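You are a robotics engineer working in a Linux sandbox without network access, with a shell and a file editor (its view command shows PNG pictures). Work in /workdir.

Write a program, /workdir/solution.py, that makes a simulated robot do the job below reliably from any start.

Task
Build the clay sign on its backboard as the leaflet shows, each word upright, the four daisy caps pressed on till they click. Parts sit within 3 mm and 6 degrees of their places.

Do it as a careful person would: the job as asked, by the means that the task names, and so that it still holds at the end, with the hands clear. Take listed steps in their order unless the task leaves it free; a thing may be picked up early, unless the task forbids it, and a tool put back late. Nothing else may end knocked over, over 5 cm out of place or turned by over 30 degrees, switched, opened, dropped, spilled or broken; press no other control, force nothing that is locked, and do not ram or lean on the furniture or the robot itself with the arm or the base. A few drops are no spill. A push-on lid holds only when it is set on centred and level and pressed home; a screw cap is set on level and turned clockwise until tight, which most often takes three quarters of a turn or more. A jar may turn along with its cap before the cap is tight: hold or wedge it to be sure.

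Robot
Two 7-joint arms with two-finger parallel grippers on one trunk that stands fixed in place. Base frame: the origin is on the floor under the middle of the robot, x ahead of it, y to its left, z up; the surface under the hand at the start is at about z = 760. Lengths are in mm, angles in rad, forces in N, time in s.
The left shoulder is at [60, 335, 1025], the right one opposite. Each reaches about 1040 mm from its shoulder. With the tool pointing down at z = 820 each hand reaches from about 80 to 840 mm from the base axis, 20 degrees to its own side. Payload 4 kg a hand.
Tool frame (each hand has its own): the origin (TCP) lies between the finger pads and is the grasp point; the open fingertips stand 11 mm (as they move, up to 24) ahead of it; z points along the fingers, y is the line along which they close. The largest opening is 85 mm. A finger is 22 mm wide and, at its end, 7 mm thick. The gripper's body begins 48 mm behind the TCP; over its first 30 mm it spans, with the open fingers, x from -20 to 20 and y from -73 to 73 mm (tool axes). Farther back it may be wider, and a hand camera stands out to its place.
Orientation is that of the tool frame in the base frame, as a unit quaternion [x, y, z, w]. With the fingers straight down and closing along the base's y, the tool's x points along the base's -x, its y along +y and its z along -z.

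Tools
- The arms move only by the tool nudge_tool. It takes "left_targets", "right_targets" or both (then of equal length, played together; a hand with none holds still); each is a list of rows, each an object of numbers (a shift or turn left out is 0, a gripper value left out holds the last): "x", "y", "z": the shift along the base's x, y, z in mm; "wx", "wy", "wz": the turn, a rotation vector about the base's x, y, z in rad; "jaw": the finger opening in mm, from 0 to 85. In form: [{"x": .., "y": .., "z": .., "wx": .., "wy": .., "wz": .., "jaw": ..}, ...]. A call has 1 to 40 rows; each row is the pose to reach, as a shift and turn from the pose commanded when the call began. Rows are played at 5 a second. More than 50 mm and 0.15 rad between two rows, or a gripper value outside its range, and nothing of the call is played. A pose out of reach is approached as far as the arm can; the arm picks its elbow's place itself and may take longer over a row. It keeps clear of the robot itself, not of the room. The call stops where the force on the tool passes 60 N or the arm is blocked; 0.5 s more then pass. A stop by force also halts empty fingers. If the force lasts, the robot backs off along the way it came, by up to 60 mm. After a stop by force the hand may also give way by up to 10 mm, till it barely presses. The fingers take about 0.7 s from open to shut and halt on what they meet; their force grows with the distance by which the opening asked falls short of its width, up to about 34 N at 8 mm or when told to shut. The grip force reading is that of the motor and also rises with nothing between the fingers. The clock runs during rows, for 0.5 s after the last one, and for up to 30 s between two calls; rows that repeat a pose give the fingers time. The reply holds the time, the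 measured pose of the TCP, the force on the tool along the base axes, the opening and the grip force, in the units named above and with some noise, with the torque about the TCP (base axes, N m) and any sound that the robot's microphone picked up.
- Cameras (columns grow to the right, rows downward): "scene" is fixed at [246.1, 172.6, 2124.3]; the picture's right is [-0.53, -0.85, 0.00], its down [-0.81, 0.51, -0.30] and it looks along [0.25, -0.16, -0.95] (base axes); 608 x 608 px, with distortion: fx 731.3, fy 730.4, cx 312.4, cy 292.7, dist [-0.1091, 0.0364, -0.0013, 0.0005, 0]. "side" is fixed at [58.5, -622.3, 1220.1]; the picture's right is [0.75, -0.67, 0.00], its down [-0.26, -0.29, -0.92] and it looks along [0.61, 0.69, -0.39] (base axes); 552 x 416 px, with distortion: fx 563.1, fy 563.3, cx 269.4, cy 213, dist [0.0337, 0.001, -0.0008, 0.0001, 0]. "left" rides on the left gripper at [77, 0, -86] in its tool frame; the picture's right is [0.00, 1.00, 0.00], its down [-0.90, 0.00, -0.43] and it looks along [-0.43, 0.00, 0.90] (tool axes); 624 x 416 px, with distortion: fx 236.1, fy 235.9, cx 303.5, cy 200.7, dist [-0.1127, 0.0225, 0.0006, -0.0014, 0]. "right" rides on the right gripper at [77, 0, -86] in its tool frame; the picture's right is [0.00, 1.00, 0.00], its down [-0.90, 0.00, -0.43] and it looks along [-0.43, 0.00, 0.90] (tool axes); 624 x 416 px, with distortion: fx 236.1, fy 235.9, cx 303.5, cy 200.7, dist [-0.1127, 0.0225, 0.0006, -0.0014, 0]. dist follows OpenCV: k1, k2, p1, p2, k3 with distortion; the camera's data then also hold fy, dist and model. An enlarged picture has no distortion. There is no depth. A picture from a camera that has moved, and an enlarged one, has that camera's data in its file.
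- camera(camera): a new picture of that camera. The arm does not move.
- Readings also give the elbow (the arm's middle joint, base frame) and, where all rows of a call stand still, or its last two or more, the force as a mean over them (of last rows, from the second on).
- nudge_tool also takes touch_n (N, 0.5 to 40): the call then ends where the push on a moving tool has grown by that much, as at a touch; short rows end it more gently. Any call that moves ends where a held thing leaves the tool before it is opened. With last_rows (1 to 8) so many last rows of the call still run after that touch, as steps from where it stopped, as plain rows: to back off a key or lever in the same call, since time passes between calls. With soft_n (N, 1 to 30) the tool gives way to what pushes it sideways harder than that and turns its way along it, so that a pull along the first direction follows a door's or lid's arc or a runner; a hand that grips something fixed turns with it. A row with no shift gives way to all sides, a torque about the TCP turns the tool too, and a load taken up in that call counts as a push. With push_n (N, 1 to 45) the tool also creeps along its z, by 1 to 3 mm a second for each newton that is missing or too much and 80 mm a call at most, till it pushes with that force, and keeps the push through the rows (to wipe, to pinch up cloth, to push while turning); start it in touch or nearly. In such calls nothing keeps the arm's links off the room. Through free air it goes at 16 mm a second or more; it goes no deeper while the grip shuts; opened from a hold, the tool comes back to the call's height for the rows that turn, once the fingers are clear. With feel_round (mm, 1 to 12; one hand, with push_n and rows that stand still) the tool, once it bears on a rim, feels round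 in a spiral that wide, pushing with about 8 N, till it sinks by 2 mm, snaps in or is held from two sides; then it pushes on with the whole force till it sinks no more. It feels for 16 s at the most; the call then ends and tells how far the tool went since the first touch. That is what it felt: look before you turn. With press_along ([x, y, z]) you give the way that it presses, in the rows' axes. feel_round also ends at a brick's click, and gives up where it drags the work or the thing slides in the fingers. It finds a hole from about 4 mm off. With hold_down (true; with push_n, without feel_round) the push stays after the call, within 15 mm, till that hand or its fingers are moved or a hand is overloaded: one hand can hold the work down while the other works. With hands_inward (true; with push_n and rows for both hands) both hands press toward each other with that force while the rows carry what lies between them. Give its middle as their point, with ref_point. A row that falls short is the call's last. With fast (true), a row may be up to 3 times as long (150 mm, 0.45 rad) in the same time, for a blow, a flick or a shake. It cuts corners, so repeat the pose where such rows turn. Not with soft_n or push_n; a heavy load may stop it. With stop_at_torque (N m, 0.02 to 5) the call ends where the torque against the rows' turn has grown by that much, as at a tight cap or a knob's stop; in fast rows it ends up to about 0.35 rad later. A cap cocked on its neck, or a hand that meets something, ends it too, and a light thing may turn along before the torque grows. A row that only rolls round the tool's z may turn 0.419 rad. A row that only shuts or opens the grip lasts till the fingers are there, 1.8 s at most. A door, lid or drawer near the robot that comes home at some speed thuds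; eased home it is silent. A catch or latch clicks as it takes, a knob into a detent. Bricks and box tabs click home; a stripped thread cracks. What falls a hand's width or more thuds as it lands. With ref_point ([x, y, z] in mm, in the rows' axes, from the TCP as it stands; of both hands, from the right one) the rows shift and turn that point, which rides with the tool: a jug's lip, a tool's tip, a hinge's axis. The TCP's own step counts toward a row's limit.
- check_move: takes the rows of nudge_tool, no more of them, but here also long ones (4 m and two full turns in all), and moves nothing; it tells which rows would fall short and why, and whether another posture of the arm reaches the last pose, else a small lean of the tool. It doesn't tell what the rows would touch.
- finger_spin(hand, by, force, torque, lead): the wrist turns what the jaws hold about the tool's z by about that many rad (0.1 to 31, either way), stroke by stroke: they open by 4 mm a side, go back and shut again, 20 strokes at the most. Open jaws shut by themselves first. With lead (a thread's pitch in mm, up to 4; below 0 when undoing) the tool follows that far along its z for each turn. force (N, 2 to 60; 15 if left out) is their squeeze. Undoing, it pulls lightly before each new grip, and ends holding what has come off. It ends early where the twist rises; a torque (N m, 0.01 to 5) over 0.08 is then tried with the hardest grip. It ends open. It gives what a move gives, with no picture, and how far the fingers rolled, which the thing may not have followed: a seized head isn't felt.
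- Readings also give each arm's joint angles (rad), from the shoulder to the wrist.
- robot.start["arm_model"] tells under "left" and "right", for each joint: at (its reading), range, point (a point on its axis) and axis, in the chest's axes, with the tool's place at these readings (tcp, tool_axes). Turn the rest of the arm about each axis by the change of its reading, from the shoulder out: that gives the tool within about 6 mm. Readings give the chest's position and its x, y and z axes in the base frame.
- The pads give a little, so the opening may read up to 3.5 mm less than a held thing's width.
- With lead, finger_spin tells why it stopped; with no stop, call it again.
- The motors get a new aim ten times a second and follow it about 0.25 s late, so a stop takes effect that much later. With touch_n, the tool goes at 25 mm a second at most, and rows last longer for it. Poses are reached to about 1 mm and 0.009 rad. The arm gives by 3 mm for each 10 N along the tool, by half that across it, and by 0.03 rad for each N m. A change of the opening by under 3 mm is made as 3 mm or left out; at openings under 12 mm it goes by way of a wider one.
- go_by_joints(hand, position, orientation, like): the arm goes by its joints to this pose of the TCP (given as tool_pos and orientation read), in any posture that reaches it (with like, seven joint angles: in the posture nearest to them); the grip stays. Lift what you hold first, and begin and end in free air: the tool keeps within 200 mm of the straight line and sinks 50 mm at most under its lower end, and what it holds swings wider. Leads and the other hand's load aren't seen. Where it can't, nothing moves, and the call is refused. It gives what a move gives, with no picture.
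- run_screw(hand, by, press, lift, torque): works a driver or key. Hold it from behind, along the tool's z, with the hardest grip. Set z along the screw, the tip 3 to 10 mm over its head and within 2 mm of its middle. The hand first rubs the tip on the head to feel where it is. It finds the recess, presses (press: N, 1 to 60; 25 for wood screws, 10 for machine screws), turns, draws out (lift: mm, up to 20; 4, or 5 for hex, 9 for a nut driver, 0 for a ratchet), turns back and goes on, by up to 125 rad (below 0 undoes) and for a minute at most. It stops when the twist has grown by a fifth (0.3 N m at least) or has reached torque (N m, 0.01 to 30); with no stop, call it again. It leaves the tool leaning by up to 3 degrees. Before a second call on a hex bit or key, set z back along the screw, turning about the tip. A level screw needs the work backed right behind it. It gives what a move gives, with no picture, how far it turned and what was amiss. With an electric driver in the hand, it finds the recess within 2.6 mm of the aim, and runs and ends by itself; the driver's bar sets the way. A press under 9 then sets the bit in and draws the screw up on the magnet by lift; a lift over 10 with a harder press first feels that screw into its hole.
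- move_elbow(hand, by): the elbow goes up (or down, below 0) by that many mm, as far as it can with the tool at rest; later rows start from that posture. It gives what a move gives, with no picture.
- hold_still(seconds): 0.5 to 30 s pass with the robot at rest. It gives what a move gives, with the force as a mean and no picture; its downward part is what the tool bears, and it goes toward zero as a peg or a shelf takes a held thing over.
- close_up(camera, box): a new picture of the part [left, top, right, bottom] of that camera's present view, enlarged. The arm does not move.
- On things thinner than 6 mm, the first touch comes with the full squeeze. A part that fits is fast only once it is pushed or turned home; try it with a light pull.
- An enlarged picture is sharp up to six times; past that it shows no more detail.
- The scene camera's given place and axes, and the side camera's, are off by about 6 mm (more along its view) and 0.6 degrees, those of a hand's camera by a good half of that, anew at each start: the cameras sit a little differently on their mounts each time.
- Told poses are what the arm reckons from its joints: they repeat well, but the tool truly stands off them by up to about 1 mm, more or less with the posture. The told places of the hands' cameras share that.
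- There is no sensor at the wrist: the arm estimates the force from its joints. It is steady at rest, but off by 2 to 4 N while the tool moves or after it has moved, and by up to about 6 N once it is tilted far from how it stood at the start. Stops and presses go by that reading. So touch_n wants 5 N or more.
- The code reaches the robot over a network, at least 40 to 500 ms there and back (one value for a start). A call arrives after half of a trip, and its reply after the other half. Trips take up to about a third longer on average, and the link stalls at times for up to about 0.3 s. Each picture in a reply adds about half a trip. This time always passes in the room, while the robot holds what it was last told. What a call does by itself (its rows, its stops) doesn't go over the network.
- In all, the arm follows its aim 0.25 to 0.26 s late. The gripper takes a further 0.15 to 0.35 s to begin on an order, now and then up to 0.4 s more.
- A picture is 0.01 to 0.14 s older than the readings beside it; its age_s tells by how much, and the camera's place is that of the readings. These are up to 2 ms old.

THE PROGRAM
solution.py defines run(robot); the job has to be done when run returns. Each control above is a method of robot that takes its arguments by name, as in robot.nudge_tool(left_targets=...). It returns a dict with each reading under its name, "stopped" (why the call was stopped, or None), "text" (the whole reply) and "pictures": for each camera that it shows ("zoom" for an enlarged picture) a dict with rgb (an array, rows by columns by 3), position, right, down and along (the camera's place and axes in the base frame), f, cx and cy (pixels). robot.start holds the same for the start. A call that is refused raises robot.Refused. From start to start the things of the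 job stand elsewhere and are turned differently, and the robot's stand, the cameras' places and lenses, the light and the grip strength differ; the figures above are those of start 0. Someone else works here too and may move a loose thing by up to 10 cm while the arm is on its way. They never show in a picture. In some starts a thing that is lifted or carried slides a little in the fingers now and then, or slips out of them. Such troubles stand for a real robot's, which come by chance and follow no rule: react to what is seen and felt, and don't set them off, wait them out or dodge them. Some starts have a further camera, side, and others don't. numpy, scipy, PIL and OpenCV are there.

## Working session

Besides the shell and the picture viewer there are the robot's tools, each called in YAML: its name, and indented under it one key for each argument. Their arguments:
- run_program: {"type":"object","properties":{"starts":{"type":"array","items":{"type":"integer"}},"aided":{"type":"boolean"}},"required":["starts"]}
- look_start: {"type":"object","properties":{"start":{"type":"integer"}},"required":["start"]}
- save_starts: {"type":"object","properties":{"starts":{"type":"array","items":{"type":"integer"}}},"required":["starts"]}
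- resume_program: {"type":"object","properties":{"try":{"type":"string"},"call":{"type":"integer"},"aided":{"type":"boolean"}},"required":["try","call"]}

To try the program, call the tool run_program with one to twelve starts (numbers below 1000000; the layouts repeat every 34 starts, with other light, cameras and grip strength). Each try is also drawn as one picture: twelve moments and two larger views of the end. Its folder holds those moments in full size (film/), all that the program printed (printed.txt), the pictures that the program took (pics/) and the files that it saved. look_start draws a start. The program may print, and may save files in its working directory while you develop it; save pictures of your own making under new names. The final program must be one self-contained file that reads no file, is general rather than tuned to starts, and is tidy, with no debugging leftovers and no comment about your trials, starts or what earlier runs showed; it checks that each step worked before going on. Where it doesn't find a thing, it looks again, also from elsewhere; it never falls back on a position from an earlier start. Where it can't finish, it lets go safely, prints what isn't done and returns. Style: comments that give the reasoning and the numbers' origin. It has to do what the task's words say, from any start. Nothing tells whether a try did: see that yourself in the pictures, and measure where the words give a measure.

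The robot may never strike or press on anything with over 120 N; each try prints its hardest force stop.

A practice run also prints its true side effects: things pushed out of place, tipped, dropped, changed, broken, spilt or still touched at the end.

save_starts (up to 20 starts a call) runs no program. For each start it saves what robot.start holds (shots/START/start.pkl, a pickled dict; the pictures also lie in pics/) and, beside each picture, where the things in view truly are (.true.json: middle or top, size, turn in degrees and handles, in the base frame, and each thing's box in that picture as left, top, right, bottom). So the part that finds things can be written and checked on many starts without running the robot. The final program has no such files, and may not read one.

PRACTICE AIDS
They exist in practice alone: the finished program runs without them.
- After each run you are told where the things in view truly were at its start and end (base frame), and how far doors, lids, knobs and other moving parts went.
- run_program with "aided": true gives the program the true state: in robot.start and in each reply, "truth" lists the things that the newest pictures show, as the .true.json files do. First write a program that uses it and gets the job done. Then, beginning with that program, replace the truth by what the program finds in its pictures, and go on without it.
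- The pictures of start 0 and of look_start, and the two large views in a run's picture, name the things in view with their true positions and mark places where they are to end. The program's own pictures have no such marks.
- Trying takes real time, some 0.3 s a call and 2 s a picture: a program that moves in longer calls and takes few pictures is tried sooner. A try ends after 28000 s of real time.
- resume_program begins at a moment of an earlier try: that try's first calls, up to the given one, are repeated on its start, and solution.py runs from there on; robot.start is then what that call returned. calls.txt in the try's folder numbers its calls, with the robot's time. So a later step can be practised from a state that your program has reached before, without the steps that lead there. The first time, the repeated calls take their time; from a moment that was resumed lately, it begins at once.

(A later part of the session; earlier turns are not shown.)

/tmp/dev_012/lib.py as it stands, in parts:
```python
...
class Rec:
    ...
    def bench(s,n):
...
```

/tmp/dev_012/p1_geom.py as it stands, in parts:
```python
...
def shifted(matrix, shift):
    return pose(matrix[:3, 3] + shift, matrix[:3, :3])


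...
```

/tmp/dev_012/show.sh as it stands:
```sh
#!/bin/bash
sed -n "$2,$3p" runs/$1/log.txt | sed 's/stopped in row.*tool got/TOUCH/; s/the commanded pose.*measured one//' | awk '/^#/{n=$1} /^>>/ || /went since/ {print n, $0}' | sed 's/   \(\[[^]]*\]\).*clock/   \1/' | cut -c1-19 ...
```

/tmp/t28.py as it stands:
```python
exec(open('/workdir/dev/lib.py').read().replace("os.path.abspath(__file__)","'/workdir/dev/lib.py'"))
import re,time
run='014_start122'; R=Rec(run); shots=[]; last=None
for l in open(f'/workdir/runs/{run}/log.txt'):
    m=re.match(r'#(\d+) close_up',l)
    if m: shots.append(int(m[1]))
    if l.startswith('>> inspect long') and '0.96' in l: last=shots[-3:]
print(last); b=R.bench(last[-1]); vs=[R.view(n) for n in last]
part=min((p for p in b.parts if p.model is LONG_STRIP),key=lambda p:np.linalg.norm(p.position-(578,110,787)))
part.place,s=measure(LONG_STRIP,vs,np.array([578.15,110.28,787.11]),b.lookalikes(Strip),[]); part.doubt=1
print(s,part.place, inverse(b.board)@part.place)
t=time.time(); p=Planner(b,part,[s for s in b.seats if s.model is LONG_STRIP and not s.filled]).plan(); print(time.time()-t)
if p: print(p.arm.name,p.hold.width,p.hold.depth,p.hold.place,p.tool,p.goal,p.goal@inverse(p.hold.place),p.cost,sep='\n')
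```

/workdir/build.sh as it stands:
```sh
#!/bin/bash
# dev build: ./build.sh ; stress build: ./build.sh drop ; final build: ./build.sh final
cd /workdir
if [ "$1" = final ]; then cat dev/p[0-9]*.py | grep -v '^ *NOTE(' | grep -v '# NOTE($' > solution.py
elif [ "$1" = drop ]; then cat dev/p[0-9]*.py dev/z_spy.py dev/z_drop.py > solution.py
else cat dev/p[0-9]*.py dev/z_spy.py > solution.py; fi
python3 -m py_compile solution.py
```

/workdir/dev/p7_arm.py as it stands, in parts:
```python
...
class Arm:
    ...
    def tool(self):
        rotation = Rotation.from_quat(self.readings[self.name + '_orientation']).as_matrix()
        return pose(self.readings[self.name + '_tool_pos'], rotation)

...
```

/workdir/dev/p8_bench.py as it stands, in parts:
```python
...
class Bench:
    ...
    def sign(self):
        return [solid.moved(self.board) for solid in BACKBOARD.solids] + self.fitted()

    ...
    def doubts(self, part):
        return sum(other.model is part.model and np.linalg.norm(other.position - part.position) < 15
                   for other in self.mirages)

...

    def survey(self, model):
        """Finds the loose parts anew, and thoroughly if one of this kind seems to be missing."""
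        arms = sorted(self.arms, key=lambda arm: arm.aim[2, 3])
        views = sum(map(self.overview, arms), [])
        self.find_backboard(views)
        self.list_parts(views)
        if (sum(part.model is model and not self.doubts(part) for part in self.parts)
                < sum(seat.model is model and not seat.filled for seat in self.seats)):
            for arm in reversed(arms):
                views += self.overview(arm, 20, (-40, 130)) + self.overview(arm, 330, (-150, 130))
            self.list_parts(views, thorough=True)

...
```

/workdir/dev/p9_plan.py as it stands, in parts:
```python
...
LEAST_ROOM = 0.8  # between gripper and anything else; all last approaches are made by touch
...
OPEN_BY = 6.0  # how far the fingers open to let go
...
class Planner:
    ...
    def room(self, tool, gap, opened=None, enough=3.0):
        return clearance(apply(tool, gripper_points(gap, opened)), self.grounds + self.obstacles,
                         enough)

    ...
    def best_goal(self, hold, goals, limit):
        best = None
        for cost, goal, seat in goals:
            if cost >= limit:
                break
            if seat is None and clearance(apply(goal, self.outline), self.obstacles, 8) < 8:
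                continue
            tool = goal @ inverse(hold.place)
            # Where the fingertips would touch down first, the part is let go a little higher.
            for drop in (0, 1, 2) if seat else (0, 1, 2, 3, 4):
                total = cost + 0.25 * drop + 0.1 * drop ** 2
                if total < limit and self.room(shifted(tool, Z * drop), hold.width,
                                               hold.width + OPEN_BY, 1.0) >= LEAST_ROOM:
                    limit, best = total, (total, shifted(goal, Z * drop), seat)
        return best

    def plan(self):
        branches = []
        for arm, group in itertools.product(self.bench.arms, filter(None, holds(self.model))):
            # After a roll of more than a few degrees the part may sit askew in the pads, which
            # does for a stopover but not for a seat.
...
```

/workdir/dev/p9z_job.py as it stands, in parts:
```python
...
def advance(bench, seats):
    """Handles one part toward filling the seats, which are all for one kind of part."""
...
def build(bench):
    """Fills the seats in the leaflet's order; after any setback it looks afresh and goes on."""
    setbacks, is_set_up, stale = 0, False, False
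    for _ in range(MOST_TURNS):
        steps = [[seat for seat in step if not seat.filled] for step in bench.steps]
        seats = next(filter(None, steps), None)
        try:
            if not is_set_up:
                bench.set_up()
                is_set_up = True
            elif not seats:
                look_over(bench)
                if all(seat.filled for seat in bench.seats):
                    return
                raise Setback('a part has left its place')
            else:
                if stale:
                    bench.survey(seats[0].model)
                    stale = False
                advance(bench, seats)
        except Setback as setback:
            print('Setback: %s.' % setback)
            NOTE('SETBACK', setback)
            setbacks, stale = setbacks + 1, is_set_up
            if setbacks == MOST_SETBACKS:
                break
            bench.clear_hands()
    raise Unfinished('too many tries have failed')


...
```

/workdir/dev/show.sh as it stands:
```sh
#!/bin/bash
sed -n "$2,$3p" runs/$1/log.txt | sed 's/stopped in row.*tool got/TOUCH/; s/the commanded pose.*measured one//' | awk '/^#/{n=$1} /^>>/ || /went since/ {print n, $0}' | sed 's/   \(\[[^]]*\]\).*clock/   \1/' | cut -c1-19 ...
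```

```bash
cd /workdir; n=$(grep -n 'DROP daisy' runs/015_start119/log.txt | head -1 | cut -d: -f1); dev/show.sh 015_start119 $((n-30)) $((n+520)) | grep -v 'board\|lower left\|lower right l' | cut -c1-175 | head -90
```

```text
#347 >> seated three-tree tile 0.94 [ 0.19 -0.06  0.24  0.32 -0.1   0.09]
#353 >> inspect daisy cap [ 731.32 -298.7   765.55] 0.97 (array([ 729.09, -298.13,  765.54]), array([0., 0., 1.]))
#355 >> pre-grasp 0.99 [-0.42 -0.2  -0.01]
#358 >> gripped 17.90 18
#359 >> DROP daisy cap row 16 [575.5  -27.24 843.62]
#360 >> SETBACK the right hand was made to drop its load
#370 >> parts False dai[ 638. -178.  775.] dai[ 699. -189.  775.] dai[ 642. -143.  775.] dai[309. 201. 766.]
#376 >> inspect daisy cap [ 638.19 -177.63  774.55] 0.94 (array([ 638.35, -176.95,  774.69]), array([ 0., -0.,  1.]))
#378 >> pre-grasp 0.98 [-0.02 -0.14 -0.04]
#381 >> gripped 17.90 18
#382 >> DROP daisy cap row 3 [ 606.21 -111.66  844.66]
#383 >> SETBACK the right hand was made to drop its load
#393 >> parts False dai[671. -67. 775.] dai[ 698. -188.  775.] dai[ 641. -141.  775.] dai[307. 201. 766.]
#399 >> inspect daisy cap [671.18 -67.19 774.55] 0.75 (array([668.94, -70.11, 778.03]), array([0.79, 0.61, 0.05]))
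#399 >> PLAN daisy cap right pitch 90.00 lean 2.83 [-2.    0.   23.27] depth 11.50 [ 599.74 -214.78  778.32] cost 9.42
#401 >> pre-grasp 0.79 [-0.11 -0.11  0.06]
#404 >> gripped 17.90 18
#415 >> inspect daisy cap [ 600.25 -215.94  778.93] 0.96 (array([ 599.82, -221.53,  774.51]), array([-0., -0.,  1.]))
#417 >> pre-grasp 0.98 [-0.4  -0.25  0.03]
#420 >> gripped 17.60 18
#422 >> sight 0.70 [ 0.04 -0.13  0.07  0.04 -0.5  -0.  ] 0.71 [ 0.28 -0.18 -0.51  0.02 -1.81  0.  ]
#425 >> line-up [0.94 0.94]
#426 >> line-up [0.32 0.34]
#434 >> press 15 0.27 [-6.0, -3.4, 14.1] True
#446 >> inspect daisy cap [ 698.48 -188.09  774.55] 0.96 (array([ 698.13, -188.88,  774.59]), array([ 0., -0.,  1.]))
#446 >> PLAN daisy cap right pitch 0.00 lean 0.30 [ 0.    0.   22.27] depth 8.00 lower right cap cost 0.00
#448 >> pre-grasp 0.98 [ 0.43  0.02 -0.02]
#451 >> gripped 17.90 18
#452 >> DROP daisy cap row 17 [494.02 -97.22 846.81]
#453 >> SETBACK the right hand was made to drop its load
#463 >> parts False dai[ 642. -141.  775.] dai[307. 202. 766.] dai[580. -29. 787.]
#469 >> inspect daisy cap [580.14 -29.03 786.55] 0.97 (array([571.25, -20.93, 795.79]), array([-0., -0.,  1.]))
#469 >> PLAN daisy cap left pitch 0.00 lean 0.28 [ 0.    0.   22.27] depth 8.00 lower right cap cost 0.16
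#472 >> pre-grasp 0.98 [ 0.41  0.03 -0.  ]
#475 >> gripped 17.90 18
#476 >> DROP daisy cap row 5 [494.49 -96.94 848.31]
#477 >> SETBACK the left hand was made to drop its load
#487 >> parts False dai[ 642. -143.  775.] dai[307. 202. 766.]
#504 >> parts True dai[494. -98. 804.] dai[ 642. -143.  775.] dai[554.  95. 805.]
#511 >> inspect daisy cap [494.24 -97.93 803.55] 0.54 (array([494.59, -97.41, 797.09]), array([ 0., -0.,  1.]))
#511 >> SETBACK no daisy cap lies where one was seen
#521 >> parts False dai[ 642. -142.  775.] dai[307. 203. 766.]
#538 >> parts True dai[ 642. -142.  775.] dai[553.  95. 805.] dai[595.  88. 778.]
#544 >> inspect daisy cap [552.99  94.91 804.55] 0.38 (array([550.51, 100.3 , 792.88]), array([-0.  ,  0.98, -0.2 ]))
#544 >> SETBACK no daisy cap lies where one was seen
#554 >> parts False dai[ 641. -142.  775.] dai[308. 201. 766.]
#571 >> parts True dai[ 641. -142.  775.] dai[595.  87. 778.] dai[552.  -9. 805.]
#577 >> inspect daisy cap [594.81  86.79 777.55] 0.00 False
#577 >> SETBACK no daisy cap lies where one was seen
#587 >> parts False dai[ 642. -142.  775.] dai[307. 201. 766.]
#604 >> parts True dai[ 642. -142.  775.] dai[552.  -9. 805.] dai[552.  32. 805.]
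#611 >> inspect daisy cap [551.85  -8.75 804.55] 0.54 (array([549.66, -10.06, 793.13]), array([ 0.03, -0.97,  0.22]))
#611 >> SETBACK no daisy cap lies where one was seen
#621 >> parts False dai[ 642. -142.  775.] dai[307. 203. 766.]
```

```bash
cd /workdir; for r in 117 118 122 125; do echo == $r; grep 'DROP\|PLAN long\|inspect long' runs/015_start$r/log.txt | cut -c1-150 | head -14; done
```

```text
== 117
>> inspect long frame strip [691.76 -40.25 773.63] 0.99 (array([692.76, -40.54, 773.26]), array([0.01, 0.  , 1.  ]))
>> PLAN long frame strip right pitch 0.00 lean 0.47 [-7.    0.   22.34] depth 6.80 lower long strip cost 0.39
>> DROP long frame strip row 5 [543.51 -33.45 842.98]
>> inspect long frame strip [517.07 -44.47 773.63] 0.78 (array([516.88, -40.37, 776.26]), array([ 1.  , -0.02,  0.02]))
>> PLAN long frame strip left pitch 0.00 lean 16.97 [-21.     0.    26.33] depth 5.00 [634.42 184.37 779.26] cost 19.33
>> inspect long frame strip [633.76 184.27 778.86] 0.99 (array([637.2 , 178.15, 775.71]), array([ 0.5 , -0.87,  0.  ]))
>> PLAN long frame strip left pitch 0.00 lean 0.22 [-7.    0.   26.33] depth 5.23 [634.42 184.37 779.26] cost 11.70
>> inspect long frame strip [628.68 187.02 773.63] 0.98 (array([631.13, 188.68, 773.34]), array([-0.,  0.,  1.]))
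>> PLAN long frame strip left pitch 0.00 lean 0.24 [-7.    0.   22.34] depth 6.80 lower long strip cost 0.02
>> inspect long frame strip [739.68 -46.98 773.63] 0.93 (array([740.77, -45.6 , 773.  ]), array([0., 0., 1.]))
>> PLAN long frame strip right pitch 0.00 lean 3.95 [-7.    0.   22.34] depth 6.80 upper long strip cost 2.06
>> DROP short frame strip row 15 [551.44 -76.28 844.2 ]
>> DROP short frame strip row 2 [567.21 -74.27 844.45]
>> DROP one-tree tile row 9 [509.16  46.53 849.38]
== 118
>> inspect long frame strip [642.27  58.32 773.39] 0.97 (array([642.56,  59.43, 773.15]), array([ 0.01, -0.  ,  1.  ]))
>> PLAN long frame strip left pitch 0.00 lean 0.74 [-7.    0.   22.34] depth 6.80 lower long strip cost 0.02
>> DROP long frame strip row 6 [493.44  52.38 843.64]
>> inspect long frame strip [494.03  43.23 785.39] 0.96 (array([491.45,  60.13, 799.03]), array([-0.3 ,  0.02,  0.95]))
>> inspect long frame strip [491.45  60.13 799.03] 0.98 (array([491.36,  60.18, 798.97]), array([-0.3 ,  0.02,  0.95]))
>> PLAN long frame strip left pitch 0.00 lean 17.48 [-7.    0.   22.34] depth 6.80 lower long strip cost 0.11
>> DROP long frame strip row 3 [493.44  52.19 842.52]
>> inspect long frame strip [524.91  53.18 785.39] 0.93 (array([524.25,  54.89, 785.03]), array([0.01, 0.  , 1.  ]))
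>> PLAN long frame strip left pitch 0.00 lean 0.71 [-7.    0.   22.34] depth 6.80 lower long strip cost 0.04
>> inspect long frame strip [689.55  54.   773.39] 0.98 (array([690.77,  54.31, 772.87]), array([ 0.01, -0.  ,  1.  ]))
>> PLAN long frame strip left pitch 0.00 lean 0.35 [-7.    0.   22.34] depth 6.80 upper long strip cost 0.42
>> DROP short frame strip row 15 [574.4  -61.91 842.8 ]
>> DROP one-tree tile row 1 [631.05 366.96 853.06]
>> DROP one-tree tile row 12 [593.29 280.12 849.91]
== 122
>> inspect long frame strip [692.45 107.67 773.31] 0.98 (array([692.3 , 109.7 , 772.79]), array([0.01, 0.  , 1.  ]))
>> PLAN long frame strip left pitch 0.00 lean 0.38 [-7.    0.   22.34] depth 6.80 lower long strip cost 0.11
>> inspect long frame strip [740.45 101.67 773.31] 0.94 (array([740.52, 104.96, 772.85]), array([0.02, 0.  , 1.  ]))
>> PLAN long frame strip left pitch 0.00 lean 2.67 [-7.    0.   22.34] depth 6.80 upper long strip cost 1.46
>> DROP short frame strip row 7 [516.29 111.32 849.06]
>> DROP short frame strip row 4 [520.38 -39.02 843.24]
>> DROP short frame strip row 3 [516.96 103.06 842.48]
>> DROP short frame strip row 8 [564.75 184.3  842.97]
>> DROP short frame strip row 20 [581.26  56.55 843.28]
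>> DROP short frame strip row 18 [563.34  17.99 843.5 ]
>> DROP short frame strip row 1 [565.87  28.56 843.82]
>> DROP short frame strip row 10 [579.78  74.09 842.75]
>> DROP one-tree tile row 11 [574.54 290.92 848.12]
>> DROP two-tree tile row 2 [689.58 268.22 845.04]
== 125
>> inspect long frame strip [692.88  56.34 773.71] 0.99 (array([692.37,  59.76, 773.27]), array([ 0.01, -0.  ,  1.  ]))
>> PLAN long frame strip left pitch 0.00 lean 0.60 [-7.    0.   22.34] depth 6.80 lower long strip cost 0.45
>> DROP long frame strip row 4 [581.29  52.93 842.84]
>> inspect long frame strip [581.67  57.83 785.71] 0.93 (array([581.1 ,  59.26, 787.75]), array([ 1.  , -0.01, -0.01]))
>> PLAN long frame strip right pitch 0.00 lean 0.48 [-14.     0.    26.33] depth 5.00 [ 529.36 -165.3   779.34] cost 12.23
>> inspect long frame strip [ 529.33 -165.81  778.85] 0.98 (array([ 529.18, -160.95,  776.28]), array([-0.  , -1.  ,  0.01]))
>> PLAN long frame strip right pitch 0.00 lean 0.66 [-14.     0.    26.33] depth 5.00 [ 529.36 -165.3   779.34] cost 12.23
>> inspect long frame strip [ 529.73 -166.24  778.86] 0.97 (array([ 529.71, -160.12,  776.39]), array([ 0.  , -1.  ,  0.01]))
>> PLAN long frame strip right pitch 0.00 lean 0.45 [-14.     0.    26.33] depth 5.00 [ 529.36 -165.3   779.34] cost 12.23
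>> inspect long frame strip [ 529.68 -165.47  778.48] 0.97 (array([ 529.98, -159.92,  776.23]), array([-0.  , -1.  ,  0.01]))
>> PLAN long frame strip right pitch 0.00 lean 0.53 [-14.     0.    26.33] depth 5.00 [ 529.36 -165.3   779.34] cost 12.23
>> inspect long frame strip [ 529.87 -165.99  779.27] 0.98 (array([ 530.01, -160.7 ,  776.26]), array([-0.  , -1.  ,  0.01]))
>> PLAN long frame strip right pitch 0.00 lean 0.58 [-14.     0.    26.33] depth 5.00 [ 529.36 -165.3   779.34] cost 12.23
>> inspect long frame strip [ 529.77 -165.79  779.07] 0.98 (array([ 529.58, -160.25,  775.83]), array([-0.  , -1.  ,  0.01]))
```

```bash
cd /workdir; f=runs/015_start125/log.txt; n=$(grep -n 'PLAN long' $f | sed -n 3p | cut -d: -f1); sed -n "$n,$((n+26))p" $f | cut -c1-260; echo; grep 'inspect long\|PLAN long' $f | cut -c1-140 | sed -n '15,200p' | awk 'NR%8<2' | tail -14; grep -c 'PLAN long' $f
```

```text
>> PLAN long frame strip right pitch 0.00 lean 0.66 [-14.     0.    26.33] depth 5.00 [ 529.36 -165.3   779.34] cost 12.23
#86 nudge_tool {'right_targets': (6, {'x': 8.937, 'y': 4.714, 'z': 1.859, 'wx': -0.011, 'wy': 0.002, 'wz': -0.085, 'jaw': 21.0})}
   [543.4, -160.8, 840.2] [-0.7, -0.8, 1.0] [0.02, -0.23, 0.1] 21.3 0.1 [0.342, 0.698, 0.0, 1.552, 0.017, 0.901, -0.354] | clock: 239.6
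#87 close_up {'camera': 'right', 'box': [250, 5, 354, 345]}
>> pre-grasp 0.98 [ 0.05 -0.2   0.  ]
#88 nudge_tool {'right_targets': (6, {'x': 0.053, 'y': -0.195, 'z': -28.129, 'wx': -0.0, 'wy': 0.0, 'wz': -0.0}), 'touch_n': 6.0}
   [543.2, -161.0, 812.1] [0.3, 0.4, 0.5] [-0.1, -0.07, -0.03] 21.3 0.0 [0.344, 0.742, 0.002, 1.576, 0.017, 0.834, -0.354] | clock: 242.6
#89 nudge_tool {'right_targets': (8, {'x': 0.0, 'y': 0.0, 'z': -10.0, 'wx': 0.0, 'wy': 0.0, 'wz': -0.0}), 'touch_n': 6.0}
   [543.1, -160.9, 801.7] [0.3, 0.1, 1.5] [-0.07, -0.17, 0.09] 21.3 0.1 [0.344, 0.757, 0.002, 1.585, 0.017, 0.808, -0.354] | clock: 245.3
>> lower right left -0.88 None [0.3, 0.1, 1.5] [-0.2  -0.03]
#90 nudge_tool {'right_targets': (4, {'x': 0.0, 'y': 0.0, 'z': 0.0, 'wx': 0.0, 'wy': 0.0, 'wz': 0.0, 'jaw': 1.0})}
   [543.3, -161.1, 802.1] [0.3, -0.7, 1.7] [0.01, -0.03, 0.05] 9.2 25.5 [0.344, 0.757, 0.002, 1.585, 0.017, 0.808, -0.354] | clock: 247.7
>> gripped 9.20 9
#91 nudge_tool {'right_targets': (12, {'x': 0.026, 'y': -22.727, 'z': 40.154, 'wx': 0.797, 'wy': -0.003, 'wz': 0.0})}
   [543.6, -184.3, 842.9] [-0.3, 0.2, 1.4] [-0.29, -0.3, -0.05] 9.2 26.2 [-0.485, 0.894, -0.552, 1.688, -0.504, 0.796, 0.489] | clock: 251.0
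#92 nudge_tool {'right_targets': (7, {'x': 0.0, 'y': 0.0, 'z': -31.099, 'wx': 0.0, 'wy': 0.0, 'wz': -0.0}), 'touch_n': 6.0}
   [543.8, -184.4, 811.5] [-0.2, -0.6, 0.0] [-0.08, -0.21, -0.05] 9.2 25.6 [-0.483, 0.96, -0.546, 1.693, -0.501, 0.742, 0.529] | clock: 253.4
#93 nudge_tool {'right_targets': (11, {'x': 0.0, 'y': 0.0, 'z': -14.0, 'wx': 0.0, 'wy': -0.0, 'wz': 0.0}), 'touch_n': 6.0}
   [543.8, -184.3, 797.3] [-0.8, -1.4, 1.9] [-0.17, -0.34, -0.08] 9.2 25.9 [-0.482, 0.99, -0.545, 1.693, -0.499, 0.719, 0.546] | clock: 256.6
>> lower right left -0.33 None [-0.8, -1.4, 1.9] [ 0.48 -0.7 ]
#94 nudge_tool {'right_targets': (4, {'x': 0.0, 'y': 0.0, 'z': 0.0, 'wx': 0.0, 'wy': 0.0, 'wz': 0.0, 'jaw': 15.0})}
   [543.9, -184.4, 797.5] [-0.6, -1.4, 2.3] [-0.17, -0.31, -0.07] 15.1 0.1 [-0.482, 0.99, -0.545, 1.691, -0.499, 0.719, 0.546] | clock: 258.6
#95 nudge_tool {'right_targets': (4, {'x': 0.0, 'y': -30.0, 'z': 30.0, 'wx': 0.0, 'wy': 0.0, 'wz': 0.0})}
   [543.7, -214.6, 827.2] [0.8, 1.0, 1.3] [-0.35, -0.14, 0.03] 15.1 0.0 [-0.534, 0.929, -0.534, 1.674, -0.48, 0.819, 0.534] | clock: 260.4
#96 nudge_tool {'right_targets': (10, {'x': -79.615, 'y': 117.118, 'z': 36.23, 'wx': -0.785, 'wy': -0.033, 'wz': 0.079, 'jaw': 85.0})}
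   [463.4, -96.9, 863.4] [-1.1, -0.6, 0.4] [0.09, -0.3, 0.08] 85.1 0.0 [0.506, 0.572, -0.026, 1.712, 0.021, 0.853, -0.456] | clock: 263.4
#97 close_up {'camera': 'right', 'box': [201, 0, 594, 273]}

>> PLAN long frame strip right pitch 0.00 lean 0.56 [-14.     0.    26.33] depth 5.00 [ 529.36 -165.3   779.34] cost 12.23
>> inspect long frame strip [ 529.34 -166.24  778.85] 0.96 (array([ 529.43, -160.65,  776.15]), array([-0.  , -1.  ,  0.01]))
>> PLAN long frame strip right pitch 0.00 lean 0.34 [-14.     0.    26.33] depth 5.00 [ 529.36 -165.3   779.34] cost 12.23
>> inspect long frame strip [ 529.39 -165.96  779.19] 0.97 (array([ 528.97, -160.8 ,  776.21]), array([-0.  , -1.  ,  0.01]))
>> PLAN long frame strip right pitch 0.00 lean 0.57 [-14.     0.    26.33] depth 5.00 [ 529.36 -165.3   779.34] cost 12.23
>> inspect long frame strip [ 529.61 -166.05  779.07] 0.98 (array([ 529.42, -160.22,  775.91]), array([-0.01, -1.  ,  0.01]))
>> PLAN long frame strip right pitch 0.00 lean 0.69 [-14.     0.    26.33] depth 5.00 [ 529.36 -165.3   779.34] cost 12.23
>> inspect long frame strip [ 529.5  -166.62  779.11] 0.97 (array([ 529.47, -160.88,  776.42]), array([-0.01, -1.  ,  0.01]))
>> PLAN long frame strip right pitch 0.00 lean 0.69 [-14.     0.    26.33] depth 5.00 [ 529.36 -165.3   779.34] cost 12.23
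>> inspect long frame strip [ 529.06 -166.65  778.93] 0.98 (array([ 529.68, -161.23,  776.01]), array([-0.  , -1.  ,  0.01]))
>> PLAN long frame strip right pitch 0.00 lean 0.39 [-14.     0.    26.33] depth 5.00 [ 529.36 -165.3   779.34] cost 12.23
>> inspect long frame strip [ 529.42 -166.5   778.63] 0.99 (array([ 529.43, -161.2 ,  776.13]), array([ 0.  , -1.  ,  0.01]))
>> PLAN long frame strip right pitch 0.00 lean 0.40 [-14.     0.    26.33] depth 5.00 [ 529.36 -165.3   779.34] cost 12.23
>> inspect long frame strip [ 529.12 -166.21  778.08] 0.95 (array([ 529.32, -172.03,  773.29]), array([0.  , 0.01, 1.  ]))
54
```

```bash
cd /workdir; sed -n '90,96p' runs/015_start125/calls.txt | cut -c1-160; cat > solution.py <<'EOF'
import numpy as np
def run(robot):
    def rows(d, n, jaw=None):
        return [dict(x=d[0]*k/n, y=d[1]*k/n, z=d[2]*k/n, **({} if jaw is None else {'jaw': jaw})) for k in range(1, n+1)]
    r = robot.nudge_tool(right_targets=rows((0,0,-16.0), 11)+rows((0,0,-16.0),1), touch_n=6.0)
    print(r['right_tool_pos'], r['right_contact_force'], r['stopped'])
    r = robot.nudge_tool(right_targets=rows((0,0,0), 4, 15.0)); print(r['right_tool_pos'], r['right_contact_force'], r['stopped'], r['right_finger_gap'])
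    r = robot.nudge_tool(right_targets=rows((0,-30,30), 4)); print(r['right_tool_pos'], r['right_contact_force'], r['stopped'])
    r = robot.camera(camera='right')
    print([(t['centre'], t.get('tilt')) for t in r.get('truth', []) if 'long' in t['name']])
EOF
```

```text
90 247.7 s nudge_tool
91 251.0 s nudge_tool
92 253.4 s nudge_tool
93 256.6 s nudge_tool
94 258.6 s nudge_tool
95 260.4 s nudge_tool
96 263.4 s nudge_tool
```

resume_program:
  try: "015_start125"
  call: 92
  aided: true

```text
start 125: the program ran to its end; ended at 262 s after 4 calls; force stops 0; side effects: none; picture: runs/016_start125/film.png
truly, at the start (base frame, mm): long frame strip middle [693.0, 60.0, 773.0], turned -89.0 degrees; long frame strip middle [741.0, 55.0, 773.0], turned -91.0 degrees; short frame strip middle [676.0, -199.0, 773.0], turned 14.0 degrees; short frame strip middle [591.0, -245.0, 770.0], turned -113.0 degrees; short frame strip middle [460.0, 20.0, 770.0], turned 133.0 degrees; short frame strip middle [461.0, -107.0, 768.0], turned -178.0 degrees; word tile middle [668.0, 335.0, 777.0], turned 115.0 degrees; word tile middle [712.0, 250.0, 777.0], turned -95.0 degrees; word tile middle [501.0, 358.0, 777.0], turned -49.0 degrees; daisy cap middle [598.0, -120.0, 775.0], turned -56.0 degrees; daisy cap middle [756.0, -212.0, 775.0], turned -155.0 degrees; daisy cap middle [713.0, -104.0, 775.0], turned 59.0 degrees; daisy cap middle [504.0, -261.0, 766.0], turned -79.0 degrees; sign backboard middle [589.0, 60.0, 783.0], turned -90.0 degrees; sign work board middle [620.0, 60.0, 764.0], turned -90.0 degrees
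truly, at the end (base frame, mm): long frame strip middle [530.0, -171.0, 773.0], turned -180.0 degrees; long frame strip middle [741.0, 55.0, 773.0], turned -91.0 degrees; short frame strip middle [676.0, -199.0, 773.0], turned 14.0 degrees; short frame strip middle [591.0, -245.0, 770.0], turned -113.0 degrees; short frame strip middle [460.0, 20.0, 770.0], turned 132.0 degrees; short frame strip middle [461.0, -107.0, 768.0], turned -178.0 degrees; word tile middle [668.0, 335.0, 777.0], turned 115.0 degrees; word tile middle [712.0, 250.0, 777.0], turned -95.0 degrees; word tile middle [501.0, 358.0, 777.0], turned -49.0 degrees; daisy cap middle [598.0, -120.0, 775.0], turned -56.0 degrees; daisy cap middle [756.0, -212.0, 775.0], turned -155.0 degrees; daisy cap middle [713.0, -104.0, 775.0], turned 59.0 degrees; daisy cap middle [504.0, -261.0, 766.0], turned -79.0 degrees; sign backboard middle [589.0, 60.0, 783.0], turned -90.0 degrees; sign work board middle [620.0, 60.0, 764.0], turned -90.0 degrees; burnt clay offcut middle [940.0, -276.0, 764.0], turned -38.0 degrees
[543.9, -184.2, 795.5] [-0.4, -1.6, 1.8] None
[543.6, -184.4, 795.8] [1.6, -1.3, 2.9] None 14.8
[543.0, -214.5, 825.6] [0.5, 1.0, 0.8] None
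[([530.0, -171.0, 773.0], 180), ([741.0, 55.0, 773.0], 0)]
```

```bash
cd /workdir; python3 - <<'EOF'
def sub(path, old, new):
    s=open(path).read(); assert s.count(old)==1,(path,old,s.count(old)); open(path,'w').write(s.replace(old,new))
sub('dev/p9_plan.py','''            # Where the fingertips would touch down first, the part is let go a little higher.
            for drop in (0, 1, 2) if seat else (0, 1, 2, 3, 4):
                total = cost + 0.25 * drop + 0.1 * drop ** 2
                if total < limit and self.room(shifted(tool, Z * drop), hold.width,
                                               hold.width + OPEN_BY, 1.0) >= LEAST_ROOM:
                    limit, best = total, (total, shifted(goal, Z * drop), seat)
''','''            # Where the fingertips would touch down first, the part is let go a little higher.
            drops, opened = range(3 if seat else 5), hold.width + OPEN_BY
            if abs(tool[2, 1]) > 0.5:
                # Not so from a sloping pad: the part would slide off it and tip forward.  The
                # lower finger may open down onto the work board instead; the arm gives enough.
                drops, opened = [0], None
            for drop in drops:
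                total = cost + 0.25 * drop + 0.1 * drop ** 2
                if total < limit and self.room(shifted(tool, Z * drop), hold.width, opened,
                                               1.0) >= LEAST_ROOM:
                    limit, best = total, (total, shifted(goal, Z * drop), seat)
''')
sub('dev/p8_bench.py','''    def survey(self, model):
        """Finds the loose parts anew, and thoroughly if one of this kind seems to be missing."""
''','''    def survey(self, model, thorough):
        """Finds the loose parts anew; thoroughly if asked, or if one of this kind is missing."""
''')
sub('dev/p8_bench.py','''        if (sum(part.model is model and not self.doubts(part) for part in self.parts)
                < sum(seat.model is model and not seat.filled for seat in self.seats)):
''','''        found = sum(part.model is model and not self.doubts(part) for part in self.parts)
        if thorough or found < sum(seat.model is model and not seat.filled for seat in self.seats):
''')
sub('dev/p9z_job.py','setbacks, is_set_up, stale = 0, False, False','setbacks, in_a_row, is_set_up = 0, 0, False')
sub('dev/p9z_job.py','''                if stale:
                    bench.survey(seats[0].model)
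                    stale = False
                advance(bench, seats)
''','''                if in_a_row:
                    # Repeated trouble may come from a part that lies unseen on the sign.
                    bench.survey(seats[0].model, thorough=in_a_row > 1)
                advance(bench, seats)
            in_a_row = 0
''')
sub('dev/p9z_job.py','setbacks, stale = setbacks + 1, is_set_up','setbacks, in_a_row = setbacks + 1, in_a_row + 1')
EOF
python3 /tmp/t28.py | tail -22; ./build.sh drop
```

```text
 [ 0.    0.    0.    1.  ]]
0.46669673919677734
left
9
5.2272727272727275
[[-1.    0.    0.   -7.  ]
 [ 0.    0.    1.    0.  ]
 [ 0.    1.   -0.   26.33]
 [ 0.    0.    0.    1.  ]]
[[ -0.02  -1.     0.   577.82]
 [ -1.     0.02   0.   103.29]
 [ -0.    -0.    -1.   813.58]
 [  0.     0.     0.     1.  ]]
[[ -0.87  -0.35   0.35 528.75]
 [ -0.5    0.61  -0.61 334.52]
 [  0.    -0.71  -0.71 777.1 ]
 [  0.     0.     0.     1.  ]]
[[  0.87   0.35  -0.35 544.12]
 [  0.5   -0.61   0.61 321.9 ]
 [  0.    -0.71  -0.71 795.72]
 [  0.     0.     0.     1.  ]]
10.798937989761075
```

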